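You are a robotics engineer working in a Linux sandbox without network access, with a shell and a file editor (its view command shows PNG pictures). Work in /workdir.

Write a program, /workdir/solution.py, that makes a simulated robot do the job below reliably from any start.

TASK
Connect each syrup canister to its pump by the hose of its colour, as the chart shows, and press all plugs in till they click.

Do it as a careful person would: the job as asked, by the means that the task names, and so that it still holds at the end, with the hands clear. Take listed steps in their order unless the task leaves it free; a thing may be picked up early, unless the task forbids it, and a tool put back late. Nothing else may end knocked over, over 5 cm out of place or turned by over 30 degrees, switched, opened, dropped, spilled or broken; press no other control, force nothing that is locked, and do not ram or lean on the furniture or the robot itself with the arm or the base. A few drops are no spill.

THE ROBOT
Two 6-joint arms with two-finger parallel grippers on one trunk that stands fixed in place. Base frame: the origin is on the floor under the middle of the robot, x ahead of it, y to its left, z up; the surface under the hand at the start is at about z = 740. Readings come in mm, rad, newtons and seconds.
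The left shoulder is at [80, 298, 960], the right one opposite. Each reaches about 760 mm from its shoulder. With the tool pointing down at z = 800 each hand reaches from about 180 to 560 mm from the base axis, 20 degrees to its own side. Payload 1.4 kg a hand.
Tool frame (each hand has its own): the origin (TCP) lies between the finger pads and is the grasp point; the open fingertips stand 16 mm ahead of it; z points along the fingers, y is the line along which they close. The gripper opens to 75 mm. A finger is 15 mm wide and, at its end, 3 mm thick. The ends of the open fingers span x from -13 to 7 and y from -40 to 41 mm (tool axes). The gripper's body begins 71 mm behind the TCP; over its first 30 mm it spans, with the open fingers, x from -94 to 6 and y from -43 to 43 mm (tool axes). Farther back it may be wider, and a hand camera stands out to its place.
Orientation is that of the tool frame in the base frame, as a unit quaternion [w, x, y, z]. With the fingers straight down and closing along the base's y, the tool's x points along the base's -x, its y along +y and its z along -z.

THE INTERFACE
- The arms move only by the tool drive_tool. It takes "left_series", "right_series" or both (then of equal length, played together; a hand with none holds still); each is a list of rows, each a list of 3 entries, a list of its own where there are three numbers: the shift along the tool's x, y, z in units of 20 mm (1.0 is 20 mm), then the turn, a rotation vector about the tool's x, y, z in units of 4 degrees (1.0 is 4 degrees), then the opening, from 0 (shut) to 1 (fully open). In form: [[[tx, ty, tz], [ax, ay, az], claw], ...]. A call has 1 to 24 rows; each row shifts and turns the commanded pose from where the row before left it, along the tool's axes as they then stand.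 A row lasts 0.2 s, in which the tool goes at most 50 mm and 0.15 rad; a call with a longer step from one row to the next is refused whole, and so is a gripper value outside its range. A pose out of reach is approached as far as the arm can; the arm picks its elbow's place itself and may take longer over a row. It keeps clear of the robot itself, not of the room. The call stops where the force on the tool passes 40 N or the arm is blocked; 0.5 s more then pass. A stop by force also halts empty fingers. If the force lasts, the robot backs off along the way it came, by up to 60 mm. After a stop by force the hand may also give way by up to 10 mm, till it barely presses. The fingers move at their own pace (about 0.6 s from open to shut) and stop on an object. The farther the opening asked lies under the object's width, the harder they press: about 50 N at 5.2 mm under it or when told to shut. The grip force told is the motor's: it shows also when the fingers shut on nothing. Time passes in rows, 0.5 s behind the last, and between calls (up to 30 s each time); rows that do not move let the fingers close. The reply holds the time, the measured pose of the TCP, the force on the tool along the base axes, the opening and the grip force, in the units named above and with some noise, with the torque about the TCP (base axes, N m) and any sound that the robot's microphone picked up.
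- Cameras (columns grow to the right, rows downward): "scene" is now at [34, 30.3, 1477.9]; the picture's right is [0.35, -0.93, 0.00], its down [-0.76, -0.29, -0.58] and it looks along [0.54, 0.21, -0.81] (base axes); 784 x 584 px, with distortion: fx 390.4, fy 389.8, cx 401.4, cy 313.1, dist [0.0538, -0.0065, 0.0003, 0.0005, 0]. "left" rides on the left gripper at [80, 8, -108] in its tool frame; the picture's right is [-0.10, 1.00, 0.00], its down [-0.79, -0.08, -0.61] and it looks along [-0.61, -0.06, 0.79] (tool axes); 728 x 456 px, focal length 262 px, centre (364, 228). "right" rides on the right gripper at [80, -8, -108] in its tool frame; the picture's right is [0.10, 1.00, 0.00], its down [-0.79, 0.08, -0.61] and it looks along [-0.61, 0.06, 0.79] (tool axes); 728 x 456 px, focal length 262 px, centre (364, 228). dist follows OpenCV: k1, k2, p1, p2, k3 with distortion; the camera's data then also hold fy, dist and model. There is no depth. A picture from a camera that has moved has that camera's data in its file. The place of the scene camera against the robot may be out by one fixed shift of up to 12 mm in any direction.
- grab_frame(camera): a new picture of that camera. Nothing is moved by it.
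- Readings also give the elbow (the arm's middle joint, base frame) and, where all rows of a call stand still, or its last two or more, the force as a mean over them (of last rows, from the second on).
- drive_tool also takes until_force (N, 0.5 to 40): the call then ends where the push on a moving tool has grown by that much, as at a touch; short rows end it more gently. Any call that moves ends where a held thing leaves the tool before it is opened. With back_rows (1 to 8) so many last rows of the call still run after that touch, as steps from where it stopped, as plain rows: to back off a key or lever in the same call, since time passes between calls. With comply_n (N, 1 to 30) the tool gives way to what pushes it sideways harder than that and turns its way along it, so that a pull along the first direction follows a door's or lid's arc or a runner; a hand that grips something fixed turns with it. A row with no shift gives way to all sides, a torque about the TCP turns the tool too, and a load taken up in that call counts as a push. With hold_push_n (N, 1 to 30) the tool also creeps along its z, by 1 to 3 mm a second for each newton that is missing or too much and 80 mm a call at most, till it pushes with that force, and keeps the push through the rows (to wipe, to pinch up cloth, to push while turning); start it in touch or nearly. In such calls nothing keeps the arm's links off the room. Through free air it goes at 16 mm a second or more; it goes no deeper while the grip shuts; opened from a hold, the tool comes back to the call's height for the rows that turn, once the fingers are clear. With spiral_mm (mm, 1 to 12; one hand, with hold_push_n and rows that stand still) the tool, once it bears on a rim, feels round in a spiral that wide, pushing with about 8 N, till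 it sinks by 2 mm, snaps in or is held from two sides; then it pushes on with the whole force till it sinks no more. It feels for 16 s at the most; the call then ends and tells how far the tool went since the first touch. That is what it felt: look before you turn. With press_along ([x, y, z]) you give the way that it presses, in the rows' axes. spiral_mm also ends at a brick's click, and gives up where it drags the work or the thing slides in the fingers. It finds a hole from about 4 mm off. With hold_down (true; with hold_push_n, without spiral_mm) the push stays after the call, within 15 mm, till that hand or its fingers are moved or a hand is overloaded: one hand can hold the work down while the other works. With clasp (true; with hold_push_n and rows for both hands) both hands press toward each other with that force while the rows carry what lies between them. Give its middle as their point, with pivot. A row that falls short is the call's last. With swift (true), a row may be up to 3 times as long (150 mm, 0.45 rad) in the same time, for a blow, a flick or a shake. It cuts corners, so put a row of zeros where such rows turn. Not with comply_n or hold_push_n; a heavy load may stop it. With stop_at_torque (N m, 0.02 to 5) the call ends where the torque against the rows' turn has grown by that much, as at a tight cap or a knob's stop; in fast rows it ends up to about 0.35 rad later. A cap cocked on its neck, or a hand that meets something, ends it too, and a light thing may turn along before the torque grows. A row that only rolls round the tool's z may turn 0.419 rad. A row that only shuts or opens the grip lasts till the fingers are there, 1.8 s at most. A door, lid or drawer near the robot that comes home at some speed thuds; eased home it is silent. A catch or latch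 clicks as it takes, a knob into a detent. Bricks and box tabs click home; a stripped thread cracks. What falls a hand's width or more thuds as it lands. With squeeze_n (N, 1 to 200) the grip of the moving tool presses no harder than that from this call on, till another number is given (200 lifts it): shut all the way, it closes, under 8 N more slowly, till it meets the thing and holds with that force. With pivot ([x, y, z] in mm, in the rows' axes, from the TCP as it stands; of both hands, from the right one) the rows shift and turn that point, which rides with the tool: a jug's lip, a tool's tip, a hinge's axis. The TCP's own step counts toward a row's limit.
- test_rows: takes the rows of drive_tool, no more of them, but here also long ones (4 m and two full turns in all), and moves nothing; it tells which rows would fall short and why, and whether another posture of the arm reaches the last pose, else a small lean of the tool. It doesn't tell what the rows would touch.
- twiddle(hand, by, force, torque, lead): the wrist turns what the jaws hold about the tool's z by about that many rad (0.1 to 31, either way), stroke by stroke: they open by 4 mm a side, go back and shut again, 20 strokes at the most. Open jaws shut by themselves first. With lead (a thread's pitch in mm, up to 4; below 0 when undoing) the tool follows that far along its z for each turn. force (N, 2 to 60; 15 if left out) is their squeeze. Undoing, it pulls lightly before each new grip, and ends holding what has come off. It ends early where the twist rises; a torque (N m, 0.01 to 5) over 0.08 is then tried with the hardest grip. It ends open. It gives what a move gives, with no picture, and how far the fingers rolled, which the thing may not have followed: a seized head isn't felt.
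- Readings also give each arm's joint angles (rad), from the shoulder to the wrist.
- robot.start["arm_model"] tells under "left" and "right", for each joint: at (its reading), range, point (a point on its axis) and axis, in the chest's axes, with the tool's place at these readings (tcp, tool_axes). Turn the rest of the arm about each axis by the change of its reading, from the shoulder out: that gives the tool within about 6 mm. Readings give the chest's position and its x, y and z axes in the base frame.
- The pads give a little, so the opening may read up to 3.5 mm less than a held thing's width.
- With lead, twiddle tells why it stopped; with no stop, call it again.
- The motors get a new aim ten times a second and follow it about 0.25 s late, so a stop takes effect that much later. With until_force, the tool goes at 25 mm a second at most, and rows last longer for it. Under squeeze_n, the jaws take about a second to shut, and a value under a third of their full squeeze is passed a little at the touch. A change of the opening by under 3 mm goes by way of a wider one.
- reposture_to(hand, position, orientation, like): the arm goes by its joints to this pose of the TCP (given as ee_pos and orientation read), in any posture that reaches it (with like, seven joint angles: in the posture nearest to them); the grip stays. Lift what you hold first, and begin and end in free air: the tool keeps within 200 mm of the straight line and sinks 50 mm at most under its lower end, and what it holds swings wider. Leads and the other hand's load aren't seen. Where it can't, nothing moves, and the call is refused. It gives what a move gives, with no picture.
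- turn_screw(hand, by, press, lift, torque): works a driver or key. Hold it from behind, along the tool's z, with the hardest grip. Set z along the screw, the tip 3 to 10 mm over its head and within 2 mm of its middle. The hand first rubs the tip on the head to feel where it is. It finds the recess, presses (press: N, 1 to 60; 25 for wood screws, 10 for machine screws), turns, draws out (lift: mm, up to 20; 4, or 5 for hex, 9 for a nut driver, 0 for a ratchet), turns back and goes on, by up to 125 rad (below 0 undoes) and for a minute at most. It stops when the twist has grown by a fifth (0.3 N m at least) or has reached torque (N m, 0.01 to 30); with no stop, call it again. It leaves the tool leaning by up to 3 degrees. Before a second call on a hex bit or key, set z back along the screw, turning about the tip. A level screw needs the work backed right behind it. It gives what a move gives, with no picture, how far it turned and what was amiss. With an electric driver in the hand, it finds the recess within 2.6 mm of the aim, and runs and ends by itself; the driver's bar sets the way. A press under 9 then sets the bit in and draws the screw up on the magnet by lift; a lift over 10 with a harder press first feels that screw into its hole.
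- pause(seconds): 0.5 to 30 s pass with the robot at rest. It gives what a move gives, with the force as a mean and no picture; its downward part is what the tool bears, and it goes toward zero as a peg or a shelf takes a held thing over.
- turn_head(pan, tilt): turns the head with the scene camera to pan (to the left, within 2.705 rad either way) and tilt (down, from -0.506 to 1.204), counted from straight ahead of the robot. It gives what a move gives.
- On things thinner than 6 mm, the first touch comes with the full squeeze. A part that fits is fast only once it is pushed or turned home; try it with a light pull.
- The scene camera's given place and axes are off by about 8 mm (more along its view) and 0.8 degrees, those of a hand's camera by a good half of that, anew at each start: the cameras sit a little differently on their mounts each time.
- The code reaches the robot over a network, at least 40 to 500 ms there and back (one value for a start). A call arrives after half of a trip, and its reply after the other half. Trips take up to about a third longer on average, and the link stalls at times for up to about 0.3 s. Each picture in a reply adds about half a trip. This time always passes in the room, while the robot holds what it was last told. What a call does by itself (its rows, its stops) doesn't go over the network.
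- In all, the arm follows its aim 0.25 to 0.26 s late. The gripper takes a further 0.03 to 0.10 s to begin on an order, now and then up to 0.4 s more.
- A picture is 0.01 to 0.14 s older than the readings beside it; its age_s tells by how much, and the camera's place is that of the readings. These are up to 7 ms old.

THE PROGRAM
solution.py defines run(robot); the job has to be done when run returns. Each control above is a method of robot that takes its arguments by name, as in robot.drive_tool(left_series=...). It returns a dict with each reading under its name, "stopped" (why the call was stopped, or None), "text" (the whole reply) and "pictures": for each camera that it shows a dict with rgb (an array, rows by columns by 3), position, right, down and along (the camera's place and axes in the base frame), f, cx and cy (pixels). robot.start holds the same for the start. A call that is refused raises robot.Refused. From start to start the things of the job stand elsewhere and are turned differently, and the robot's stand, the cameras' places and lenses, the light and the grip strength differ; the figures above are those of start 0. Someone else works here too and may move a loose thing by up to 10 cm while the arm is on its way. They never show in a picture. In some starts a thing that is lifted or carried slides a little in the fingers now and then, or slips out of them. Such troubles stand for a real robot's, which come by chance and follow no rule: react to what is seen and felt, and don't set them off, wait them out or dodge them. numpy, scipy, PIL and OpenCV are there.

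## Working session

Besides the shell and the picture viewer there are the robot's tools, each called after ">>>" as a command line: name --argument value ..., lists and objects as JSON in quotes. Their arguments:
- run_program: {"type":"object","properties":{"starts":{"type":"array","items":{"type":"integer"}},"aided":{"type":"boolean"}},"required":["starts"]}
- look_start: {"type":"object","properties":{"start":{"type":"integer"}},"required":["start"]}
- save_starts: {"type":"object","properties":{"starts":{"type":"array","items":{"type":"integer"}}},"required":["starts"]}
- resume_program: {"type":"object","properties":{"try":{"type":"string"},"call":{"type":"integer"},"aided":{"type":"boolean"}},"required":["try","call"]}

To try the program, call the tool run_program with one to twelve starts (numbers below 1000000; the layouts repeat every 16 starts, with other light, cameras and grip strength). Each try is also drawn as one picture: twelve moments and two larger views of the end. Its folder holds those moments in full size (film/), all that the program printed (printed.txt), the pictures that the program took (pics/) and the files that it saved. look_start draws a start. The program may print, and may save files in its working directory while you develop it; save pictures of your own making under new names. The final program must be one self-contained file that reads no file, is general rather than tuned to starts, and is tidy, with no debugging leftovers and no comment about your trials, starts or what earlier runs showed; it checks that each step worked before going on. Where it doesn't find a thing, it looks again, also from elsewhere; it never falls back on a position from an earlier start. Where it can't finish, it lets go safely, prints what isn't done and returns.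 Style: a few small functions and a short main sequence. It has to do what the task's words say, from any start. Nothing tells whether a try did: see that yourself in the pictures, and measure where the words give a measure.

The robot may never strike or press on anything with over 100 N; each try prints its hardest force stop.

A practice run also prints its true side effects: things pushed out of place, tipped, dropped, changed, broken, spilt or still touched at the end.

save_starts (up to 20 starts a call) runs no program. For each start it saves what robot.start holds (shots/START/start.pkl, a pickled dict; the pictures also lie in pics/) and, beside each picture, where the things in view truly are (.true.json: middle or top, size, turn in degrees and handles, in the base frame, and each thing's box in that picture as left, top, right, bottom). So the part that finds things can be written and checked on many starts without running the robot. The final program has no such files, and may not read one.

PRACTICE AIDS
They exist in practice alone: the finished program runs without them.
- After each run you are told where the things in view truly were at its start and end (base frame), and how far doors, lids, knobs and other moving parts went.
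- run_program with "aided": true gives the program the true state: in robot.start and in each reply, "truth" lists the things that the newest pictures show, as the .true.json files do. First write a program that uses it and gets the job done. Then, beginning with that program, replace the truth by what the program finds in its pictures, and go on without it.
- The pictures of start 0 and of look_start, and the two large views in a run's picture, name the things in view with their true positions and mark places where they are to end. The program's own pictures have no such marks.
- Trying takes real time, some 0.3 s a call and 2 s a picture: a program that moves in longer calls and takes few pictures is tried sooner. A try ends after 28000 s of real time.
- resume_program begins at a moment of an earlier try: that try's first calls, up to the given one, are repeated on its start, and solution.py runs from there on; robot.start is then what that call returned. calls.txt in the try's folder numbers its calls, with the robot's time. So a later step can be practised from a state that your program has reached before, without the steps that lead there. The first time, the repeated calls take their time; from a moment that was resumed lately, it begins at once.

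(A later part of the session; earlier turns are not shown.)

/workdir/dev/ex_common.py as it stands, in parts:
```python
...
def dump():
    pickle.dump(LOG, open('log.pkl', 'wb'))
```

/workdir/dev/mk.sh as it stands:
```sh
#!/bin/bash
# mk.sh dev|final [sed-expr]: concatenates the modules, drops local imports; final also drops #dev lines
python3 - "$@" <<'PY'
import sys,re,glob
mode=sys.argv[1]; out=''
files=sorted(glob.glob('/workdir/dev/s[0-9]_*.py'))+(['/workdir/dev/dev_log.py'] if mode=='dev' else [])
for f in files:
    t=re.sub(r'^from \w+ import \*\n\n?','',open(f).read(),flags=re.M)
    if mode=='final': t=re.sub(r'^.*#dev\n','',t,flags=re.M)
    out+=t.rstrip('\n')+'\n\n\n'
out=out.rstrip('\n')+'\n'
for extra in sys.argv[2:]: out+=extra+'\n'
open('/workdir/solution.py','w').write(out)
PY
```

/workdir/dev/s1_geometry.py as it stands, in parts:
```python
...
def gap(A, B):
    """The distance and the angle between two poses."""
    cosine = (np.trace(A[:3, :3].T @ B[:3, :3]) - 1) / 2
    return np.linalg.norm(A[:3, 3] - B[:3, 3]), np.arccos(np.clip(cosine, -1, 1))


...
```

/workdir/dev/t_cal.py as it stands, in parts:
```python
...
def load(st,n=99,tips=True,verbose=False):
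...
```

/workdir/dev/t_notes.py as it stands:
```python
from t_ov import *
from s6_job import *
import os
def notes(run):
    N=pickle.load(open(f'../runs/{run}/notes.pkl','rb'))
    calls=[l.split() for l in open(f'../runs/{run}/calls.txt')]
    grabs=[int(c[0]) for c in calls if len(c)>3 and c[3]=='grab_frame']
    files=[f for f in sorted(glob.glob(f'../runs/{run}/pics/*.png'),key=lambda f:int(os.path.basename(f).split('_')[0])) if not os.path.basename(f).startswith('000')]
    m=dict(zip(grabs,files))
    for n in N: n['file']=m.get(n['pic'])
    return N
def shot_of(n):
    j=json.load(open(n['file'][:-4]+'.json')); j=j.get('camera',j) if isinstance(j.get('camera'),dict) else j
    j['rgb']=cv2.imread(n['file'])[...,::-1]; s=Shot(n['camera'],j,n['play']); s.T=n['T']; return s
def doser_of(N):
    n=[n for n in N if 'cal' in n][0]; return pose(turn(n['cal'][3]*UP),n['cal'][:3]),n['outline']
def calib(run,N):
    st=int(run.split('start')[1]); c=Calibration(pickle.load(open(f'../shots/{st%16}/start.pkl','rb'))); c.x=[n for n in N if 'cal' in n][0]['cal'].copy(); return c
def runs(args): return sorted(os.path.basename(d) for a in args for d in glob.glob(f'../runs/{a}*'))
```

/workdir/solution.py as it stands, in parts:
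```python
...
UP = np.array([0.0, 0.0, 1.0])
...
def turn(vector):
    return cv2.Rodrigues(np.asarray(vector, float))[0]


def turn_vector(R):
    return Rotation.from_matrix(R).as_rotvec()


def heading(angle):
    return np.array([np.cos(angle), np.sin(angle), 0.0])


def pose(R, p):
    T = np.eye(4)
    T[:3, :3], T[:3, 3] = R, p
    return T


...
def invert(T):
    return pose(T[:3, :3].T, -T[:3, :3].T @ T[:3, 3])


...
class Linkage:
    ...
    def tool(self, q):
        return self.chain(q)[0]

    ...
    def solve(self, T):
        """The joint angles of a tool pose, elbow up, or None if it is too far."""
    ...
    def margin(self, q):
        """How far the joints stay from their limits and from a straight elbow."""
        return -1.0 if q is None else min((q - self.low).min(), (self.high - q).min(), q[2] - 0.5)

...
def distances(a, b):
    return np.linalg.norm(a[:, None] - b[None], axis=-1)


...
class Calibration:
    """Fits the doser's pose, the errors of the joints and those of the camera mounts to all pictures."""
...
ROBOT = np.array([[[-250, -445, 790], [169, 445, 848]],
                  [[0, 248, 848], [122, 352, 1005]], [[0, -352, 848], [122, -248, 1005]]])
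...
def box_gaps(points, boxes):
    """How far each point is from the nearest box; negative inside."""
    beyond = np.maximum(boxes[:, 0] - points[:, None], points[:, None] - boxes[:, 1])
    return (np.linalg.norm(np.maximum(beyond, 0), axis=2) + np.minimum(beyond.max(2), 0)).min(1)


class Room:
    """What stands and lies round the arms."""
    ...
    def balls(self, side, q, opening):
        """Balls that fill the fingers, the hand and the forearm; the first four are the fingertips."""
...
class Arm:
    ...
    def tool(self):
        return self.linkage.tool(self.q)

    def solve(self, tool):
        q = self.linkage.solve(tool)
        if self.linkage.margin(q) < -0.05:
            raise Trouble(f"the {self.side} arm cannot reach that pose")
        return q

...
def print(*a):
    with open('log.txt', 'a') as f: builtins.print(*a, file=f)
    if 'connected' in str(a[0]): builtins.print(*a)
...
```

```bash
cd /workdir; grep -n -B12 -A3 "would meet" runs/025_start25/log.txt | sed -n 60,200p | cut -c1-200; cat dev/s2_calibration.py | sed -n 95,253p
```

```text
431:          !! drive_tool None ["left hand out of reach, approached as far as the arm can: row 11 (row 11: the arm would meet the robot's body; short by 16.0 mm and 0.0 rad)"]
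432:the left arm was stopped: left hand out of reach, approached as far as the arm can: row 11 (row 11: the arm would meet the robot's body; short by 16.0 mm and 0.0 rad)
433-          truth scene [([212.0, 285.0, 746.0], -75.0, 90)]
434- 1123 c529 p529 survey {3: 'purple', 11: 'purple', 0: 'orange', 7: 'orange', 4: 'green', 8: 'green', 2: 'yellow', 6: 'yellow'} set()
435- 1123 c529 p529 candidate blue Plug([204.7 285.4 744.7] yaw -165 dip 1 q 0.85) Plan(STAGE left a75 cost 10.4 g 4.6 open 30 roll 13 s 0.0 goal [236. 349.] dir -113) 0.0 6.6
436- 1123 c529 p529 candidate red Plug([457.5 -82.7 744.8] yaw 24 dip -1 q 0.87) Plan(direct left a70 cost 2.2 g 0.0 open 22 roll 0 s 1.2 goal [346. 253.] dir 30) 0.0 6.6
437- 1123 c529 p529 candidate red Plug([ 199.2 -190.7  744.7] yaw 173 dip 1 q 0.87) Plan(direct right a70 cost 3.0 g 0.0 open 22 roll -0 s 2.0 goal [346. 253.] dir 45) 1.0 3.7
438- 1123 c529 p529 CHOSEN blue 5 Plan(STAGE left a75 cost 10.4 g 4.6 open 30 roll 13 s 0.0 goal [236. 349.] dir -113)
439-          truth left [([212.0, 285.0, 746.0], -75.0, 90)]
440- 1133 c531 p531 side view Plug([202.9 285.6 744.7] yaw -166 dip 1 q 0.88) Plug([203.1 285.5 744.8] yaw -166 dip 2 q 0.87)
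441- 1133 c531 p531 revised Plan(STAGE left a75 cost 10.6 g 4.8 open 30 roll 13 s 0.0 goal [236. 349.] dir -113)
442-          truth left [([212.0, 285.0, 746.0], -75.0, 90)]
443- 1138 c533 p533 top view Plug([203.5 284.8 745. ] yaw -164 dip 1 q 0.86)
444- 1138 c533 p533 revised Plan(STAGE left a75 cost 9.6 g 3.9 open 30 roll 13 s 0.0 goal [236. 349.] dir -113)
445- 1138 c533 p533 landing 1 [ 52. 126. 286.] 14.2
446:          !! drive_tool None ["left hand out of reach, approached as far as the arm can: row 1 (row 1: the arm would meet the robot's body; short by 6.0 mm and 0.017 rad)"]
447:the left arm was stopped: left hand out of reach, approached as far as the arm can: row 1 (row 1: the arm would meet the robot's body; short by 6.0 mm and 0.017 rad)
448-          truth scene [([212.0, 285.0, 746.0], -75.0, 90)]
449- 1152 c543 p543 survey {3: 'purple', 11: 'purple', 0: 'orange', 7: 'orange', 4: 'green', 8: 'green', 2: 'yellow', 6: 'yellow'} set()
450- 1152 c543 p543 candidate blue Plug([204.7 285.5 744.7] yaw -165 dip 1 q 0.85) Plan(STAGE left a75 cost 14.6 g 8.8 open 30 roll 13 s 0.0 goal [236. 349.] dir -113) 0.0 6.6
--
479- 1218 c574 p574 candidate red Plug([ 238.8 -157.3  744.7] yaw 171 dip 1 q 0.84) Plan(direct left a75 cost 3.1 g 0.9 open 22 roll 13 s 2.2 goal [346. 253.] dir 30) 0.0 3.7
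480- 1218 c574 p574 CHOSEN red 1 Plan(direct left a75 cost 3.1 g 0.9 open 22 roll 13 s 2.2 goal [346. 253.] dir 30)
481-          truth left [([247.0, -156.0, 747.0], -102.0, 90), ([494.0, -118.0, 746.0], -94.0, 90)]
482- 1234 c577 p577 side view Plug([ 240.4 -156.4  744.9] yaw 176 dip 2 q 0.85) Plug([ 240.3 -156.5  744.8] yaw 172 dip 1 q 0.85)
483- 1234 c577 p577 revised Plan(direct left a75 cost 3.1 g 0.8 open 22 roll 13 s 2.2 goal [346. 253.] dir 30)
484-          truth left [([247.0, -156.0, 747.0], -102.0, 90), ([494.0, -118.0, 746.0], -94.0, 90)]
485- 1238 c579 p579 top view Plug([ 238.6 -158.3  744.2] yaw 171 dip 0 q 0.81)
486- 1238 c579 p579 revised Plan(direct left a75 cost 3.4 g 1.1 open 22 roll 13 s 2.2 goal [346. 253.] dir 30)
487- 1238 c579 p579 landing 1 [-145.   57.  226.] 25.6
488- 1250 c588 p579 down [ 0.06 -0.54  1.31]
489- 1251 c589 p579 shut 12.4 [ 0.11 -0.69  1.04]
490- 1252 c590 p579 landing 1 [-130.   77.  226.] 27.9
491:          !! drive_tool None ["left hand out of reach, approached as far as the arm can: row 18 (row 18: the arm would meet the robot's body; short by 10.0 mm and 0.052 rad)"]
492:the left arm was stopped: left hand out of reach, approached as far as the arm can: row 18 (row 18: the arm would meet the robot's body; short by 10.0 mm and 0.052 rad)
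493- 1267 c594 p579 pull 0 22.49745685075584 12.3 [1.1, -1.0, -2.0]
494- 1268 c595 p579 landing 0 None inf
495-the left arm finds no free way
496:          !! drive_tool None ["left hand out of reach, approached as far as the arm can: row 6 (row 6: the arm would meet the robot's body; short by 6.0 mm and 0.017 rad)"]
497:the left arm was stopped: left hand out of reach, approached as far as the arm can: row 6 (row 6: the arm would meet the robot's body; short by 6.0 mm and 0.017 rad)
498-          truth scene [([337.0, 273.0, 808.0], 7.0, 76)]
499- 1277 c600 p600 survey {3: 'purple', 11: 'purple', 0: 'orange', 7: 'orange', 4: 'green', 8: 'green', 2: 'yellow', 6: 'yellow'} set()
500- 1277 c600 p600 candidate blue Plug([204.7 285.4 744.7] yaw -165 dip 1 q 0.86) Plan(STAGE left a75 cost 14.6 g 8.8 open 30 roll 13 s 0.0 goal [236. 379.] dir -113) 0.0 6.6
--
543- 1358 c642 p639 press 5 [2.54 1.04 7.43] [0.8, 0.2, 4.5] False
544- 1359 c643 p639 press 9 [ 3.09 -0.12 10.66] [-0.6, 1.7, 10.2] False
545-          !! drive_tool None ['heard: snap']
546- 1360 c644 p639 press 11 [ 2.73  0.2  13.49] [-4.0, 1.3, 12.2] True
547- 1361 c645 p639 SEATED red 9
548-          truth scene [([355.0, 254.0, 808.0], -37.0, 1), ([445.0, 142.0, 873.0], 141.0, 1)]
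549- 1369 c649 p649 survey {3: 'purple', 11: 'purple', 0: 'orange', 7: 'orange', 4: 'green', 8: 'green', 2: 'yellow', 6: 'yellow', 1: 'red', 9: 'red'} set()
550- 1369 c649 p649 candidate blue Plug([204.7 285.4 744.7] yaw -165 dip 1 q 0.85) Plan(STAGE left a75 cost 14.6 g 8.8 open 30 roll 13 s 0.0 goal [236. 349.] dir -113) 0.0 6.6
551- 1369 c649 p649 CHOSEN blue 5 Plan(STAGE left a75 cost 14.6 g 8.8 open 30 roll 13 s 0.0 goal [236. 349.] dir -113)
552-          truth left [([212.0, 285.0, 746.0], -75.0, 90)]
553- 1376 c651 p651 side view Plug([203.  285.1 744.6] yaw -167 dip 1 q 0.89) Plug([203.1 284.8 744.8] yaw -166 dip 2 q 0.87)
554- 1376 c651 p651 revised Plan(STAGE left a75 cost 14.8 g 9.1 open 30 roll 13 s 0.0 goal [236. 349.] dir -113)
555:          !! drive_tool None ["left hand out of reach, approached as far as the arm can: row 11 (row 11: the arm would meet the robot's body; short by 9.0 mm and 0.0 rad)"]
556:the left arm was stopped: left hand out of reach, approached as far as the arm can: row 11 (row 11: the arm would meet the robot's body; short by 9.0 mm and 0.0 rad)
557-          truth scene [([212.0, 285.0, 746.0], -75.0, 90)]
558- 1387 c656 p656 survey {3: 'purple', 11: 'purple', 0: 'orange', 7: 'orange', 4: 'green', 8: 'green', 2: 'yellow', 6: 'yellow', 1: 'red', 9: 'red'} set()
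559- 1387 c656 p656 candidate blue Plug([204.8 285.4 744.7] yaw -164 dip 1 q 0.85) Plan(STAGE left a75 cost 14.5 g 8.8 open 30 roll 13 s 0.0 goal [236. 349.] dir -113) 0.0 6.6
560- 1387 c656 p656 CHOSEN blue 5 Plan(STAGE left a75 cost 14.5 g 8.8 open 30 roll 13 s 0.0 goal [236. 349.] dir -113)
561-          truth left [([212.0, 285.0, 746.0], -75.0, 90)]
562- 1394 c658 p658 side view Plug([203.3 285.5 744.7] yaw -167 dip 1 q 0.88) Plug([203.3 285.1 744.8] yaw -166 dip 2 q 0.86)
563- 1394 c658 p658 revised Plan(STAGE left a75 cost 14.7 g 9.0 open 30 roll 13 s 0.0 goal [236. 349.] dir -113)
564:          !! drive_tool None ["left hand out of reach, approached as far as the arm can: row 12 (row 12: the arm would meet the robot's body; short by 31.0 mm and 0.0 rad)"]
565:the left arm was stopped: left hand out of reach, approached as far as the arm can: row 12 (row 12: the arm would meet the robot's body; short by 31.0 mm and 0.0 rad)
566-          truth scene [([212.0, 285.0, 746.0], -75.0, 90)]
567- 1405 c663 p663 survey {3: 'purple', 11: 'purple', 0: 'orange', 7: 'orange', 4: 'green', 8: 'green', 2: 'yellow', 6: 'yellow', 1: 'red', 9: 'red'} set()
568- 1405 c663 p663 candidate blue Plug([204.7 285.4 744.7] yaw -165 dip 1 q 0.85) Plan(STAGE left a75 cost 15.1 g 9.4 open 34 roll 13 s 0.0 goal [236. 349.] dir -113) 0.0 6.6
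569- 1405 c663 p663 CHOSEN blue 5 Plan(STAGE left a75 cost 15.1 g 9.4 open 34 roll 13 s 0.0 goal [236. 349.] dir -113)
570-          truth left [([212.0, 285.0, 746.0], -75.0, 90)]
571- 1413 c665 p665 side view Plug([203.2 286.  744.7] yaw -167 dip 1 q 0.87) Plug([203.2 285.7 744.8] yaw -166 dip 2 q 0.87)
572- 1413 c665 p665 revised Plan(STAGE left a75 cost 14.8 g 9.0 open 30 roll 13 s 0.0 goal [236. 349.] dir -113)
573:          !! drive_tool None ["left hand out of reach, approached as far as the arm can: row 11 (row 11: the arm would meet the robot's body; short by 16.0 mm and 0.0 rad)"]
574:the left arm was stopped: left hand out of reach, approached as far as the arm can: row 11 (row 11: the arm would meet the robot's body; short by 16.0 mm and 0.0 rad)
575-          truth scene [([212.0, 285.0, 746.0], -75.0, 90)]
576- 1424 c670 p670 survey {3: 'purple', 11: 'purple', 0: 'orange', 7: 'orange', 4: 'green', 8: 'green', 2: 'yellow', 6: 'yellow', 1: 'red', 9: 'red'} set()
577- 1424 c670 p670 candidate blue Plug([204.7 285.4 744.7] yaw -164 dip 1 q 0.86) Plan(STAGE left a75 cost 15.1 g 9.4 open 30 roll 13 s 0.0 goal [236. 349.] dir -113) 0.0 6.6
578- 1424 c670 p670 CHOSEN blue 5 Plan(STAGE left a75 cost 15.1 g 9.4 open 30 roll 13 s 0.0 goal [236. 349.] dir -113)
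579-          truth left [([212.0, 285.0, 746.0], -75.0, 90)]
580- 1432 c672 p672 side view Plug([203.2 285.1 744.7] yaw -168 dip 1 q 0.89) Plug([203.4 285.  744.8] yaw -166 dip 2 q 0.86)
581- 1432 c672 p672 revised Plan(STAGE left a75 cost 15.3 g 9.6 open 30 roll 13 s 0.0 goal [236. 349.] dir -113)
582:          !! drive_tool None ["left hand out of reach, approached as far as the arm can: row 11 (row 11: the arm would meet the robot's body; short by 13.0 mm and 0.0 rad)"]
583:the left arm was stopped: left hand out of reach, approached as far as the arm can: row 11 (row 11: the arm would meet the robot's body; short by 13.0 mm and 0.0 rad)
584-          truth scene [([212.0, 285.0, 746.0], -75.0, 90)]
585- 1442 c677 p677 survey {3: 'purple', 11: 'purple', 0: 'orange', 7: 'orange', 4: 'green', 8: 'green', 2: 'yellow', 6: 'yellow', 1: 'red', 9: 'red'} set()
586- 1442 c677 p677 candidate blue Plug([204.7 285.4 744.7] yaw -165 dip 1 q 0.85) Plan(STAGE left a75 cost 15.2 g 9.4 open 30 roll 13 s 0.0 goal [236. 349.] dir -113) 0.0 6.6
587- 1442 c677 p677 CHOSEN blue 5 Plan(STAGE left a75 cost 15.2 g 9.4 open 30 roll 13 s 0.0 goal [236. 349.] dir -113)
588-          truth left [([212.0, 285.0, 746.0], -75.0, 90)]
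589- 1450 c679 p679 side view Plug([203.1 285.5 744.7] yaw -167 dip 1 q 0.87) Plug([203.1 284.9 744.9] yaw -165 dip 2 q 0.87)
590- 1450 c679 p679 revised Plan(STAGE left a75 cost 15.9 g 10.2 open 34 roll 13 s 0.0 goal [236. 349.] dir -113)
591-          truth left [([212.0, 285.0, 746.0], -75.0, 90)]
592- 1456 c681 p681 top view Plug([203.7 285.1 744.8] yaw -164 dip 1 q 0.87)
593- 1456 c681 p681 revised Plan(STAGE left a75 cost 15.2 g 9.4 open 30 roll 13 s 0.0 goal [236. 349.] dir -113)
594- 1456 c681 p681 landing 1 [ 52. 126. 286.] 15.7
595:          !! drive_tool None ["left hand out of reach, approached as far as the arm can: row 1 (row 1: the arm would meet the robot's body; short by 4.0 mm and 0.017 rad)"]
596:the left arm was stopped: left hand out of reach, approached as far as the arm can: row 1 (row 1: the arm would meet the robot's body; short by 4.0 mm and 0.017 rad)
597-          truth scene [([212.0, 285.0, 746.0], -75.0, 90)]
598- 1472 c694 p694 survey {3: 'purple', 11: 'purple', 0: 'orange', 7: 'orange', 4: 'green', 8: 'green', 2: 'yellow', 6: 'yellow', 1: 'red', 9: 'red'} set()
599- 1472 c694 p694 candidate blue Plug([204.8 285.1 744.7] yaw -164 dip 1 q 0.86) Plan(STAGE left a75 cost 18.7 g 13.0 open 30 roll 13 s 0.0 goal [236. 349.] dir -113) 0.0 6.6
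600- 1472 c694 p694 CHOSEN blue 5 Plan(STAGE left a75 cost 18.7 g 13.0 open 30 roll 13 s 0.0 goal [236. 349.] dir -113)
601-          truth left [([212.0, 285.0, 746.0], -75.0, 90)]
602- 1480 c696 p696 side view Plug([203.3 285.6 744.7] yaw -166 dip 1 q 0.87) Plug([203.5 285.2 744.8] yaw -165 dip 2 q 0.86)
603- 1480 c696 p696 revised Plan(STAGE left a75 cost 18.9 g 13.2 open 30 roll 13 s 0.0 goal [236. 349.] dir -113)
604:          !! drive_tool None ["left hand out of reach, approached as far as the arm can: row 11 (row 11: the arm would meet the robot's body; short by 7.0 mm and 0.0 rad)"]
605:the left arm was stopped: left hand out of reach, approached as far as the arm can: row 11 (row 11: the arm would meet the robot's body; short by 7.0 mm and 0.0 rad)
606-not connected: blue
    """Where the tips of the open fingers show; they are dark in all pictures of their hand."""
    brightest = np.sort([s.rgb.mean(2) for s in shots], axis=0)[-2].astype(np.float32)
    tips = []
    for u, v in expected.astype(int):
        window = cv2.resize(brightest[v - 30:v + 30, u - 30:u + 30], None, fx=4, fy=4)
        dark = window < (np.percentile(window, 5) + np.percentile(window, 80)) / 2
        _, labels, stats, _ = cv2.connectedComponentsWithStats(dark.astype(np.uint8))
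        rows, columns = np.nonzero(labels == 1 + stats[1:, 4].argmax())
        top = rows < rows.min() + 10
        tips.append(np.array([columns[top].mean() - 1.5, rows[top].mean() - 1.5]) / 4 + [u - 30, v - 30])
    return np.array(tips)


class Calibration:
    """Fits the doser's pose, the errors of the joints and those of the camera mounts to all pictures."""

    MOUNT = {"scene": slice(4, 10), "left": slice(10, 16), "right": slice(28, 34)}
    OFFSET = {"left": slice(16, 22), "right": slice(34, 40)}
    SAG = {"left": slice(22, 28), "right": slice(40, 46)}
    SHAKE = np.diag([0.3] * 3 + [0.001] * 3) ** 2
    PIXEL = 0.2
    FINGERTIPS = np.array([[5.0, -39.0, 15.0], [5.0, 39.0, 15.0]])

    def __init__(self, start):
        self.linkage = {s: Linkage(start, s) for s in SIDES}
        self.mount = {s: invert(self.linkage[s].tool0) @ Shot(s, start["pictures"][s]).read for s in SIDES}
        arm = np.r_[np.zeros(12), np.radians([0, 0.04, 0.14, 0.25, 0.5, 0])]
        arm_spread = np.r_[3, 3, 7, [0.008] * 3, [0.03] * 6, np.radians([0.01, 0.04, 0.08, 0.2, 0.4, 0.3])]
        self.prior = np.r_[1e3, 0, NOMINAL_TABLE + DOSER_HEIGHT, np.zeros(7), arm, arm]
        self.spread = np.r_[25, 25, 5, 0.05, 10, 10, 15, [0.014] * 3, arm_spread, arm_spread]
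        self.x, self.covariance = self.prior.copy(), np.diag(self.spread ** 2)
        self.shots, self.fingertips, self.covered = [], {}, []

    def begin(self, doser):
        self.x[:4] = self.prior[:4] = np.r_[doser[:3, 3], turn_vector(doser[:3, :3])[2]]

    @property
    def doser(self):
        return pose(turn(self.x[3] * UP), self.x[:3])

    @property
    def table(self):
        return self.x[2] - DOSER_HEIGHT

    def joint_error(self, side, q, play=0.0):
        """What the joints truly have more than they read."""
        weight = self.linkage[side].weight(q)
        slack = np.radians([0, 0, 0, 0.09, 0.13, 0]) * np.tanh(weight / 0.1) + np.r_[play, np.zeros(5)]
        return self.x[self.OFFSET[side]] + self.x[self.SAG[side]] * weight + slack

    def mounted(self, camera, T):
        error = self.x[self.MOUNT[camera]]
        return T @ pose(turn(error[3:]), error[:3])

    def camera(self, name, read, play=0.0):
        """A camera's true pose, and how it moves against the doser with each fitted figure."""
        G = np.zeros((6, len(self.x)))
        if name == "scene":
            T = self.mounted(name, read)
        else:
            linkage = self.linkage[name]
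            q = linkage.solve(read @ invert(self.mount[name]))
            tool, P, A = linkage.chain(q + self.joint_error(name, q, play))
            T = self.mounted(name, tool @ self.mount[name])
            G[:, self.OFFSET[name]] = np.vstack([np.cross(A, T[:3, 3] - P).T, A.T])
            G[:, self.SAG[name]] = G[:, self.OFFSET[name]] * linkage.weight(q)
        G[:, self.MOUNT[name]] = np.kron(np.eye(2), T[:3, :3])
        G[:3, :3], G[:, 3] = -np.eye(3), -np.r_[np.cross(UP, T[:3, 3] - self.x[:3]), UP]
        return T, G

    def facing(self, T):
        """The uncovered marks that a camera at T faces."""
        sight = T[:3, 3] - apply(self.doser, MARKS)
        length = np.linalg.norm(sight, axis=1)
        steep = (sight * (MARK_NORMALS @ self.doser[:3, :3].T)).sum(1) > 0.17 * length
        return np.setdiff1d(np.nonzero(steep & (sight @ T[:3, 2] < -0.45 * length))[0], self.covered)

    def match(self, shot):
        """Tells which dark spot is which mark: each likely pair is grown by the next likeliest, and the best set wins."""
        T, G = self.camera(shot.camera, shot.read, shot.play)
        marks, spots = self.facing(T), dark_spots(shot.rgb)
        points, prior = apply(self.doser, MARKS[marks]), G @ self.covariance @ G.T + 4 * self.SHAKE

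        def surprise(twist, C):
            J = shot.sensitivity(points, nudged(T, twist))
            miss = spots[None] - shot.project(points, nudged(T, twist))[:, None]
            S = J @ C @ J.transpose(0, 2, 1) + 0.25 * np.eye(2)
            return np.einsum("msi,mij,msj->ms", miss, np.linalg.inv(S), miss), np.log(np.linalg.det(S))[:, None], J, miss

        def grow(pair):
            mine, theirs, twist, score = [], [], np.zeros(6), 0.0
            far, loose, J, miss = first
            while not mine or (far[pair] + loose[pair[0], 0] < 12 and pair[0] not in mine and pair[1] not in theirs):
                score += 12 - far[pair] - loose[pair[0], 0]
                mine, theirs = mine + [pair[0]], theirs + [pair[1]]
                H = J[mine].reshape(-1, 6)
                C = np.linalg.inv(np.linalg.inv(prior) + H.T @ H / 0.25)
                twist = C @ H.T @ (miss[mine, theirs].ravel() + H @ twist) / 0.25
                far, loose, J, miss = surprise(twist, C)
                far[mine], far[:, theirs] = np.inf, np.inf
                pair = np.unravel_index((far + loose).argmin(), far.shape)
            return score, mine, theirs

        if len(marks):
            first = surprise(np.zeros(6), prior)
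            seeds = sorted(map(tuple, np.argwhere(first[0] < 16)), key=lambda pair: first[0][pair])[:80]
            _, mine, theirs = max(map(grow, seeds), default=(0, [], []))
            shot.marks, shot.pixels = marks[mine], spots[theirs]

    def misfit(self, shot, T):
        """The covariance, the sensitivity and the residuals of a picture's marks; stray marks weigh less."""
        points = apply(self.doser, MARKS[shot.marks])
        J, e = shot.sensitivity(points, T).reshape(-1, 6), (shot.pixels - shot.project(points, T)).ravel()
        stray = e - J @ np.linalg.solve(J.T @ J + np.diag([1e-3] * 3 + [20] * 3), J.T @ e)
        return J @ self.SHAKE @ J.T + np.diag(self.PIXEL ** 2 + stray ** 2), J, e

    def refit(self, rounds=3):
        for _ in range(rounds):
            H = np.diag(self.spread ** -2)
            g = H @ (self.prior - self.x)
            for shot in self.shots:
                T, G = self.camera(shot.camera, shot.read, shot.play)
                S, J, e = self.misfit(shot, T)
                W = np.linalg.solve(S, J @ G).T
                H, g = H + W @ J @ G, g + W @ e
            for side, (shot, pixels) in self.fingertips.items():
                T, part = self.mounted(side, self.mount[side]), self.MOUNT[side]
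                J = shot.sensitivity(self.FINGERTIPS, T).reshape(-1, 6) @ np.kron(np.eye(2), T[:3, :3]) / 0.5
                H[part, part] += J.T @ J
                g[part] += J.T @ (pixels - shot.project(self.FINGERTIPS, T)).ravel() / 0.5
            self.covariance = np.linalg.inv(H)
            self.x += self.covariance @ g

    def place(self, shot):
        """Sets a picture's true pose and gives the shift that its own marks add to the model."""
        T, _ = self.camera(shot.camera, shot.read, shot.play)
        shot.T = T
        if len(shot.marks):
            S, J, e = self.misfit(shot, T)
            shot.T = nudged(T, self.SHAKE @ J.T @ np.linalg.solve(S, e))
        shot.correction = shot.T @ invert(T)

    def learn(self, shot):
        """Adds a picture. A camera's first one must show both ends of the row, so that no socket is mistaken."""
        self.match(shot)
        known = any(s.camera == shot.camera for s in self.shots)
        good = len(shot.marks) >= 3 if known else len(shot.marks) >= 8 and {0, 5} <= {m % 6 for m in shot.marks}
        if good:
            self.shots.append(shot)
            self.refit(2)
        elif not known:
            shot.marks = []
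        self.place(shot)
        return good

    def learn_fingertips(self, side, shots):
        expected = shots[0].project(self.FINGERTIPS, self.mount[side])
        self.fingertips[side] = shots[0], fingertip_pixels(shots, expected)
        self.refit()
```

```bash
cd /workdir/dev; cat > ex10.py <<'E'
def run(robot):
    import pickle
    cal = Calibration(robot.start); random = np.random.default_rng(1); out = []
    room = Room(cal)
    for side, n in (("left", 700), ("right", 200)):
        L = cal.linkage[side]; s = 1 if side == "left" else -1
        R = Rotation.from_quat(np.roll(robot.start[side + "_orientation"], -1)).as_matrix()
        T0 = pose(R, robot.start[side + "_ee_pos"]); q0 = L.solve(T0); k = 0
        while k < n:
            tilt, yaw, spin = random.uniform(0, 1.0), random.uniform(-np.pi, np.pi), random.uniform(-np.pi, np.pi)
            R = turn(tilt * heading(yaw)) @ turn(spin * UP) @ np.diag([-1, 1, -1])
            p = random.uniform([150, -250, 745], [330, 620, 900 if k % 3 else 1050]) * [1, s, 1]
            q = L.solve(pose(R, p))
            if L.margin(q) < 0.05: continue
            c, r, P = room.balls(side, q, 30)
            g = min((box_gaps(c, ROBOT) - r).min(), (distances(c[:-2], np.linspace(P[1], P[2], 6)).min(1) - 42 - r[:-2]).min())
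            if not -20 < g < 40: continue
            q1 = L.solve(pose(R, p + [110, 0, 110]))
            if L.margin(q1) < 0.03: continue
            qs = list(np.linspace(q0, q1, 11)) + list(np.linspace(q1, q, 15))[1:]
            poses = [T0] + [L.tool(x) for x in qs[1:]]
            moves = [invert(A) @ B for A, B in zip(poses, poses[1:])]
            rows = [[list(D[:3, 3] / 20), list(np.degrees(turn_vector(D[:3, :3])) / 4), 0.4] for D in moves]
            try: r = robot.test_rows(**{side + "_series": rows})
            except robot.Refused as e: print('refused', e); continue
            if k < 6: print(r if not isinstance(r, dict) else (list(r), r['text']))
            out.append((side, np.array(qs), r['text'])); k += 1
    pickle.dump(out, open('tests.pkl', 'wb'))
E
./mk.sh final; cat ex10.py >> ../solution.py
```

```text
(no output)
```

>>> run_program --starts '[9]' --aided true

```text
start 9: the program ran to its end; ended at 237 s after 900 calls; force stops 0; side effects: none; picture: runs/026_start9/film.png
truly, at the start (base frame, mm): yellow hose middle [317.0, 495.0, 743.0]; yellow hose plug middle [175.0, 456.0, 746.0], turned -90.0 degrees; yellow hose plug middle [460.0, 456.0, 746.0], turned -90.0 degrees; orange hose middle [433.0, -285.0, 743.0]; orange hose plug middle [285.0, -282.0, 746.0], turned -76.0 degrees; orange hose plug middle [561.0, -212.0, 746.0], turned -76.0 degrees; green hose middle [374.0, -84.0, 743.0]; green hose plug middle [248.0, -7.0, 746.0], turned -106.0 degrees; green hose plug middle [522.0, -86.0, 746.0], turned -106.0 degrees; red hose middle [370.0, 615.0, 743.0]; red hose plug middle [234.0, 558.0, 746.0], turned -83.0 degrees; red hose plug middle [517.0, 594.0, 746.0], turned -83.0 degrees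; blue hose middle [339.0, 362.0, 743.0]; blue hose plug middle [212.0, 285.0, 746.0], turned -74.0 degrees; blue hose plug middle [486.0, 363.0, 746.0], turned -74.0 degrees; purple hose middle [359.0, -199.0, 743.0]
truly, at the end (base frame, mm): yellow hose middle [317.0, 495.0, 743.0]; yellow hose plug middle [175.0, 456.0, 746.0], turned -90.0 degrees; yellow hose plug middle [460.0, 456.0, 746.0], turned -90.0 degrees; orange hose middle [433.0, -285.0, 743.0]; orange hose plug middle [285.0, -282.0, 746.0], turned -76.0 degrees; orange hose plug middle [561.0, -212.0, 746.0], turned -76.0 degrees; green hose middle [374.0, -84.0, 743.0]; green hose plug middle [248.0, -7.0, 746.0], turned -106.0 degrees; green hose plug middle [522.0, -86.0, 746.0], turned -106.0 degrees; red hose middle [370.0, 615.0, 743.0]; red hose plug middle [234.0, 558.0, 746.0], turned -83.0 degrees; red hose plug middle [517.0, 594.0, 746.0], turned -83.0 degrees; blue hose middle [339.0, 362.0, 743.0]; blue hose plug middle [212.0, 285.0, 746.0], turned -74.0 degrees; blue hose plug middle [486.0, 363.0, 746.0], turned -74.0 degrees; purple hose middle [359.0, -199.0, 743.0]
(['stopped', 'text', 'left hand would fall short', 'truth', 'pictures'], "left hand would fall short: row 24 (row 24: the arm would meet the robot's body; short by 10.0 mm and 0.0 rad; no clear posture reaches the last pose from here; it does with the tool turned by [-0.314, 0.262, -0.332] rad about the base axes)")
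(['stopped', 'text', 'left hand would fall short', 'truth', 'pictures'], "left hand would fall short: row 21, 22, 23, 24 (row 21: the arm would meet the robot's body; short by 12.0 mm and 0.0 rad; no clear posture reaches the last pose from here)")
(['stopped', 'text', 'every row is in reach', 'truth', 'pictures'], 'every row is in reach')
(['stopped', 'text', 'every row is in reach', 'truth', 'pictures'], 'every row is in reach')
(['stopped', 'text', 'every row is in reach', 'truth', 'pictures'], 'every row is in reach')
(['stopped', 'text', 'every row is in reach', 'truth', 'pictures'], 'every row is in reach')
(['stopped', 'text', 'right hand would fall short', 'truth', 'pictures'], "right hand would fall short: row 21, 22, 23, 24 (row 21: the arm would meet the robot's body; short by 4.0 mm and 0.0 rad; no clear posture reaches the last pose from here)")
(['stopped', 'text', 'every row is in reach', 'truth', 'pictures'], 'every row is in reach')
(['stopped', 'text', 'every row is in reach', 'truth', 'pictures'], 'every row is in reach')
(['stopped', 'text', 'every row is in reach', 'truth', 'pictures'], 'every row is in reach')
(['stopped', 'text', 'every row is in reach', 'truth', 'pictures'], 'every row is in reach')
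(['stopped', 'text', 'right hand would fall short', 'truth', 'pictures'], "right hand would fall short: row 20, 21, 22, 23, 24 (row 20: the arm would meet the robot's body; short by 11.0 mm and 0.0 rad; no clear posture reaches the last pose from here; it does with the tool turned by [0.052, 0.471, -0.227] rad about the base axes)")
```

```bash
cd /workdir/dev; cat > t_body.py <<'E'
from t_notes import *
import re
D=pickle.load(open('../runs/026_start9/tests.pkl','rb'))
cal=Calibration(pickle.load(open('../shots/9/start.pkl','rb'))); room=Room(cal)
def gaps(side,q):
    c,r,P=room.balls(side,q,30)
    G=np.stack([box_gaps(c,ROBOT[:1])-r,box_gaps(c,ROBOT[1:])-r,np.r_[distances(c[:-2],np.linspace(P[1],P[2],6)).min(1)-42-r[:-2],1e3,1e3]])
    return G
B=[];OK=[]
for side,qs,t in D:
    m=re.search(r"\(row (\d+): ([^;]*); short by ([\d.]+) mm and ([\d.]+)",t)
    if not m: OK+= [(side,q) for q in qs[11::2]]+[(side,qs[-1])]; continue
    row,why,mm,rad=int(m[1]),m[2],float(m[3]),float(m[4])
    L=cal.linkage[side]; step=gap(L.tool(qs[row]),L.tool(qs[row-1]))[0]
    f=max(0,1-mm/step); qb=qs[row-1]+f*(qs[row]-qs[row-1]); B.append((side,qb,why,row,qs[row])); OK+=[(side,q) for q in qs[11:row]]
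if __name__=='__main__':
    print(len(B),len(OK),Counter(b[2] for b in B))
    rows=[]
    for side,q,why,row,_ in B:
        G=gaps(side,q); i,j=np.unravel_index(G.argmin(),G.shape); rows.append((G.min(),i,j,side,row,q,cal.linkage[side].tool(q)[:3,3],G.min(1)))
    print(np.percentile([r[0] for r in rows],[0,5,25,50,75,95,100]))
    by={}
    for r in rows: by.setdefault((r[1],r[2]),[]).append(r[0])
    for k,v in sorted(by.items()): print(k,len(v),np.percentile(v,[0,25,50,75,100]).round())
    for r in sorted(rows,key=lambda r:-r[0])[:40]: print(round(r[0]),r[1:5],r[5].round(2),r[6].round(),r[7].round())
E
python3 t_body.py | sed 's/np.int64//g'
```

```text
339 8374 Counter({"the arm would meet the robot's body": 335, 'the arm would meet the other arm': 4})
[-19.29  -6.3    4.91  14.01  19.69  28.19 101.47]
((0), (0)) 25 [-6.  3.  8. 16. 20.]
((0), (1)) 28 [-0.  9. 13. 16. 23.]
((0), (2)) 12 [ 3.  7. 10. 18. 22.]
((0), (3)) 20 [ 7. 14. 16. 19. 27.]
((0), (4)) 16 [ 2. 13. 16. 19. 31.]
((0), (5)) 15 [ 0. 13. 16. 18. 28.]
((0), (6)) 5 [ 9. 10. 18. 20. 20.]
((0), (7)) 8 [12. 14. 17. 21. 28.]
((0), (8)) 3 [14. 16. 18. 21. 24.]
((0), (9)) 10 [ 7. 17. 22. 25. 33.]
((0), (10)) 11 [ 3. 13. 20. 22. 24.]
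((0), (11)) 10 [-3. 19. 22. 23. 26.]
((0), (12)) 2 [10. 11. 12. 14. 15.]
((0), (13)) 1 [18. 18. 18. 18. 18.]
((0), (14)) 5 [17. 18. 23. 26. 26.]
((0), (15)) 6 [11. 14. 24. 25. 33.]
((0), (16)) 1 [27. 27. 27. 27. 27.]
((0), (17)) 6 [22. 28. 30. 30. 31.]
((0), (18)) 9 [ 0. 14. 15. 17. 22.]
((0), (19)) 7 [15. 21. 22. 24. 28.]
((0), (20)) 5 [ 5. 11. 23. 24. 28.]
((0), (21)) 13 [ 1. 18. 24. 27. 36.]
((0), (22)) 4 [-5.  8. 15. 19. 20.]
((0), (23)) 4 [ 5. 10. 12. 13. 16.]
((0), (24)) 5 [11. 12. 14. 16. 20.]
((0), (25)) 8 [-7.  9. 15. 19. 26.]
((0), (26)) 1 [14. 14. 14. 14. 14.]
((0), (27)) 1 [-6. -6. -6. -6. -6.]
((0), (28)) 2 [-11.  -6.  -0.   5.  11.]
((0), (29)) 50 [-12.  -4.  -1.   5.  24.]
((1), (10)) 2 [-1.  0.  2.  3.  5.]
((1), (22)) 2 [2. 2. 3. 3. 4.]
((1), (23)) 4 [-8. -6. -3.  1.  6.]
((1), (24)) 1 [10. 10. 10. 10. 10.]
((1), (25)) 1 [101. 101. 101. 101. 101.]
((1), (27)) 5 [-7.  9. 17. 21. 23.]
((1), (29)) 27 [-19.  -3.   5.  15.  94.]
((1), (30)) 1 [-1. -1. -1. -1. -1.]
((1), (31)) 1 [-1. -1. -1. -1. -1.]
((2), (29)) 2 [3. 3. 4. 5. 5.]
101 ((1), (25), 'left', 10) [ 1.3   0.62  1.18  0.55  2.15 -0.6 ] [ 315. -191. 1010.] [188. 101. 223.]
94 ((1), (29), 'right', 10) [1.05 0.96 0.75 1.03 1.8  1.42] [345. 204. 907.] [127.  94. 202.]
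69 ((1), (29), 'right', 13) [1.09 0.88 0.98 0.71 1.69 1.54] [320. 250. 912.] [129.  69. 220.]
50 ((1), (29), 'left', 10) [1.17 0.69 1.01 0.76 1.86 1.27] [ 295. -234.  993.] [171.  50. 217.]
36 ((1), (29), 'left', 19) [ 1.37  0.01  2.49  0.72  2.52 -0.56] [239. 166. 914.] [41. 36. 58.]
36 ((0), (21), 'right', 20) [ 1.39  0.36  2.08  1.08  2.39 -1.66] [256. -67. 912.] [ 36. 146. 156.]
33 ((0), (9), 'left', 23) [1.49 0.61 1.7  1.12 2.49 0.13] [213.  12. 895.] [ 33.  61. 114.]
33 ((0), (15), 'left', 22) [1.37 0.59 1.73 1.18 2.3  0.15] [220.  52. 882.] [ 33.  81. 102.]
32 ((0), (21), 'left', 20) [ 1.38  0.56  1.82  1.25  2.4  -0.49] [243.  73. 916.] [ 32. 101. 107.]
31 ((0), (21), 'left', 19) [ 1.55  0.22  2.27  0.51  2.45 -1.3 ] [222.  22. 909.] [ 31. 143. 171.]
31 ((0), (17), 'left', 21) [ 1.09  0.64  1.7   0.85  1.57 -0.82] [252.  -2. 806.] [ 31. 163. 208.]
31 ((0), (4), 'right', 20) [1.34 0.36 2.09 1.03 2.41 0.49] [ 216. -118.  881.] [31. 82. 74.]
30 ((0), (17), 'left', 20) [ 1.11  0.39  2.08  0.3   1.62 -1.28] [279. -32. 824.] [ 30. 155. 213.]
30 ((0), (17), 'left', 20) [ 1.09  0.62  1.72  0.89  1.64 -0.95] [260.  15. 814.] [ 30. 164. 207.]
29 ((0), (17), 'left', 21) [ 1.09  0.07  2.52  0.29  2.05 -0.59] [257. 135. 833.] [29. 68. 91.]
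28 ((0), (7), 'left', 24) [ 1.37  0.54  2.   -0.38  1.72 -1.19] [ 232. -204.  875.] [ 28.  47. 201.]
28 ((0), (9), 'left', 23) [ 1.44  0.61  1.74  1.26  2.25 -0.68] [220.  44. 898.] [ 28.  78. 129.]
28 ((0), (5), 'left', 21) [1.58 0.52 1.83 0.76 2.55 0.04] [193. -32. 892.] [ 28.  70. 146.]
28 ((0), (17), 'left', 20) [ 0.95  0.38  2.16  0.59  1.59 -0.96] [255.  93. 796.] [ 28. 140. 180.]
28 ((0), (19), 'left', 24) [ 1.26  0.72  1.56  0.97  2.03 -0.18] [245. -12. 831.] [ 28.  82. 153.]
28 ((0), (20), 'left', 24) [-0.09  0.27  2.5   0.71  1.27  1.78] [239. 225. 798.] [ 28.  71. 101.]
27 ((0), (3), 'left', 23) [ 1.53  0.03  2.38  0.11  2.02 -1.01] [178. -35. 899.] [ 27. 130. 177.]
27 ((0), (16), 'right', 24) [ 0.29  0.26  2.57  0.41  0.94 -1.82] [ 242. -180.  767.] [ 27.  89. 114.]
27 ((0), (4), 'right', 24) [ 1.49  0.05  2.43  0.07  2.31 -0.29] [205. -10. 885.] [ 27. 106. 117.]
27 ((0), (21), 'left', 24) [ 0.84  0.09  2.47  0.63  1.96 -1.53] [282. 208. 841.] [ 27. 100. 122.]
26 ((0), (25), 'left', 21) [ 0.89  0.3   2.69 -0.58  1.29 -0.74] [257.  32. 778.] [ 26.  74. 139.]
26 ((0), (14), 'right', 24) [ 1.1   0.42  2.01  0.67  1.67 -0.58] [237. -43. 818.] [ 26. 146. 160.]
26 ((0), (11), 'left', 23) [ 0.88  0.26  2.28  0.57  1.58 -0.4 ] [228. 125. 804.] [26. 70. 96.]
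26 ((0), (14), 'left', 22) [ 1.34  0.46  1.92  1.01  2.12 -1.48] [248.  37. 875.] [ 26. 114. 185.]
25 ((0), (9), 'left', 22) [ 1.29  0.52  1.78  0.7   1.95 -0.34] [233. -30. 844.] [ 25.  89. 173.]
25 ((0), (15), 'left', 23) [ 0.39  0.43  2.37  0.71  1.13 -1.79] [223. 198. 759.] [ 25.  98. 136.]
25 ((0), (19), 'left', 24) [ 0.66  0.08  2.55  0.46  1.67 -0.55] [232. 216. 801.] [25. 49. 64.]
24 ((0), (29), 'left', 21) [ 1.25  0.02  2.59 -0.27  1.93 -0.46] [240.   8. 861.] [ 24. 102. 145.]
24 ((0), (20), 'left', 11) [-1.29 -0.08  2.68  0.31  0.73  1.86] [268. 472. 896.] [24. 81. 91.]
24 ((0), (3), 'left', 21) [ 0.87 -0.31  2.58  0.65  1.52 -1.08] [212. 168. 860.] [24. 64. 84.]
24 ((0), (21), 'left', 24) [ 0.89  0.41  2.15  0.63  1.5  -1.42] [265.  94. 787.] [ 24. 140. 181.]
24 ((0), (15), 'left', 23) [ 0.39 -0.36  2.8   0.44  1.49 -1.64] [254. 253. 825.] [24. 37. 51.]
24 ((0), (21), 'left', 23) [ 0.23  0.62  2.32  0.86  1.82 -1.8 ] [228. 344. 763.] [ 24.  72. 123.]
24 ((0), (19), 'left', 23) [ 0.42 -0.04  2.67  0.43  1.4  -1.05] [230. 235. 794.] [24. 64. 87.]
24 ((0), (11), 'left', 22) [-0.31 -0.07  2.67  0.58  1.52 -1.89] [226. 389. 803.] [24. 62. 76.]
```

```bash
cd /workdir/dev; cat > t_body2.py <<'E'
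from t_body import *
for op in (0,30,50,75):
    v={}
    for side,q,why,row,_ in B:
        if 'other' in why: continue
        c,r,P=room.balls(side,q,op); g=box_gaps(c,ROBOT)-r; v.setdefault('finger' if g.argmin()<22 else 'body' if g.argmin()<29 else 'cam' if g.argmin()==29 else 'arm',[]).append(g.min())
    print(op,{k:(len(x),np.percentile(x,[5,25,50,75,95]).round()) for k,x in v.items()})
# the plate's edge line in tool frame at the boundary: closest point to the hand's centre
import matplotlib; matplotlib.use('Agg'); import matplotlib.pyplot as plt
E
python3 t_body2.py 2>&1 | tail -8
```

```text
30 {'finger': (221, array([ 3., 11., 16., 22., 28.])), 'cam': (75, array([-12.,  -4.,   2.,   7.,  17.])), 'body': (37, array([-7.,  2., 12., 17., 22.])), 'arm': (2, array([-1., -1., -1., -1., -1.]))}
50 {'finger': (260, array([-1.,  7., 10., 14., 22.])), 'cam': (63, array([-13.,  -5.,  -1.,   4.,   9.])), 'body': (10, array([-10.,  -7.,  -3.,   3.,   7.])), 'arm': (2, array([-1., -1., -1., -1., -1.]))}
75 {'finger': (273, array([-6., -2.,  2.,  7., 12.])), 'cam': (54, array([-13.,  -6.,  -2.,   3.,   9.])), 'body': (6, array([-10.,  -8.,  -7.,   5.,  11.])), 'arm': (2, array([-1., -1., -1., -1., -1.]))}
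Traceback (most recent call last):
  File "/workdir/dev/t_body2.py", line 9, in <module>
    import matplotlib; matplotlib.use('Agg'); import matplotlib.pyplot as plt
    ^^^^^^^^^^^^^^^^^
ModuleNotFoundError: No module named 'matplotlib'
```

```bash
cd /workdir/dev; sed -i 's/(("left", 700), ("right", 200))/(("left", 150),)/; s/^    room = Room(cal)$/    room = Room(cal); robot.drive_tool(left_series=3*[[[0,0,0],[0,0,0],0.16]])/; s/ \/ 4), 0.4\]/ \/ 4), 0.16]/' ex10.py; ./mk.sh final; cat ex10.py >> ../solution.py
```

```text
(no output)
```

>>> run_program --starts '[9]' --aided true

```text
start 9: the program ran to its end; ended at 41 s after 151 calls; force stops 0; side effects: none; picture: runs/027_start9/film.png
truly, at the start (base frame, mm): yellow hose middle [317.0, 495.0, 743.0]; yellow hose plug middle [175.0, 456.0, 746.0], turned -90.0 degrees; yellow hose plug middle [460.0, 456.0, 746.0], turned -90.0 degrees; orange hose middle [433.0, -285.0, 743.0]; orange hose plug middle [285.0, -282.0, 746.0], turned -76.0 degrees; orange hose plug middle [561.0, -212.0, 746.0], turned -76.0 degrees; green hose middle [374.0, -84.0, 743.0]; green hose plug middle [248.0, -7.0, 746.0], turned -106.0 degrees; green hose plug middle [522.0, -86.0, 746.0], turned -106.0 degrees; red hose middle [370.0, 615.0, 743.0]; red hose plug middle [234.0, 558.0, 746.0], turned -83.0 degrees; red hose plug middle [517.0, 594.0, 746.0], turned -83.0 degrees; blue hose middle [339.0, 362.0, 743.0]; blue hose plug middle [212.0, 285.0, 746.0], turned -74.0 degrees; blue hose plug middle [486.0, 363.0, 746.0], turned -74.0 degrees; purple hose middle [359.0, -199.0, 743.0]
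truly, at the end (base frame, mm): yellow hose middle [317.0, 495.0, 743.0]; yellow hose plug middle [175.0, 456.0, 746.0], turned -90.0 degrees; yellow hose plug middle [460.0, 456.0, 746.0], turned -90.0 degrees; orange hose middle [433.0, -285.0, 743.0]; orange hose plug middle [285.0, -282.0, 746.0], turned -76.0 degrees; orange hose plug middle [561.0, -212.0, 746.0], turned -76.0 degrees; green hose middle [374.0, -84.0, 743.0]; green hose plug middle [248.0, -7.0, 746.0], turned -106.0 degrees; green hose plug middle [522.0, -86.0, 746.0], turned -106.0 degrees; red hose middle [370.0, 615.0, 743.0]; red hose plug middle [234.0, 558.0, 746.0], turned -83.0 degrees; red hose plug middle [517.0, 594.0, 746.0], turned -83.0 degrees; blue hose middle [339.0, 362.0, 743.0]; blue hose plug middle [212.0, 285.0, 746.0], turned -74.0 degrees; blue hose plug middle [486.0, 363.0, 746.0], turned -74.0 degrees; purple hose middle [359.0, -199.0, 743.0]
(['stopped', 'text', 'left hand would fall short', 'truth', 'pictures'], "left hand would fall short: row 24 (row 24: the arm would meet the robot's body; short by 5.0 mm and 0.0 rad; no clear posture reaches the last pose from here)")
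(['stopped', 'text', 'left hand would fall short', 'truth', 'pictures'], "left hand would fall short: row 24 (row 24: the arm would meet the robot's body; short by 10.0 mm and 0.0 rad; no clear posture reaches the last pose from here)")
(['stopped', 'text', 'every row is in reach', 'truth', 'pictures'], 'every row is in reach')
(['stopped', 'text', 'every row is in reach', 'truth', 'pictures'], 'every row is in reach')
(['stopped', 'text', 'every row is in reach', 'truth', 'pictures'], 'every row is in reach')
(['stopped', 'text', 'every row is in reach', 'truth', 'pictures'], 'every row is in reach')
```

```bash
cd /workdir/dev; sed -i "s#^D=pickle.load.*#D=pickle.load(open('../runs/%s_start9/tests.pkl'%os.environ.get('R','026'),'rb'))#" t_body.py; sed -i '/matplotlib/d; s/(0,30,50,75)/(0,12,20,30,50,75)/' t_body2.py; R=027 python3 t_body2.py
```

```text
0 {'finger': (15, array([ 2.,  4.,  8., 11., 16.])), 'body': (6, array([-8., -5., -3.,  3.,  9.])), 'cam': (10, array([-13.,  -6.,  -4.,  -4.,  -1.]))}
12 {'finger': (15, array([ 1.,  3.,  5.,  8., 13.])), 'body': (6, array([-8., -5., -3.,  3.,  9.])), 'cam': (10, array([-13.,  -6.,  -4.,  -4.,  -1.]))}
20 {'finger': (16, array([-3.,  2.,  5.,  8., 12.])), 'body': (5, array([-8., -6., -3., -3.,  3.])), 'cam': (10, array([-13.,  -6.,  -4.,  -4.,  -1.]))}
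30 {'finger': (17, array([-7., -1.,  2.,  7., 10.])), 'body': (4, array([-9., -6., -4., -1.,  4.])), 'cam': (10, array([-13.,  -6.,  -4.,  -4.,  -1.]))}
50 {'finger': (23, array([-17., -11.,  -3.,   4.,  10.])), 'cam': (8, array([-13.,  -7.,  -4.,  -4.,  -2.]))}
75 {'finger': (24, array([-26., -19., -10.,   0.,   8.])), 'cam': (7, array([-9., -6., -4., -4.,  8.]))}
```

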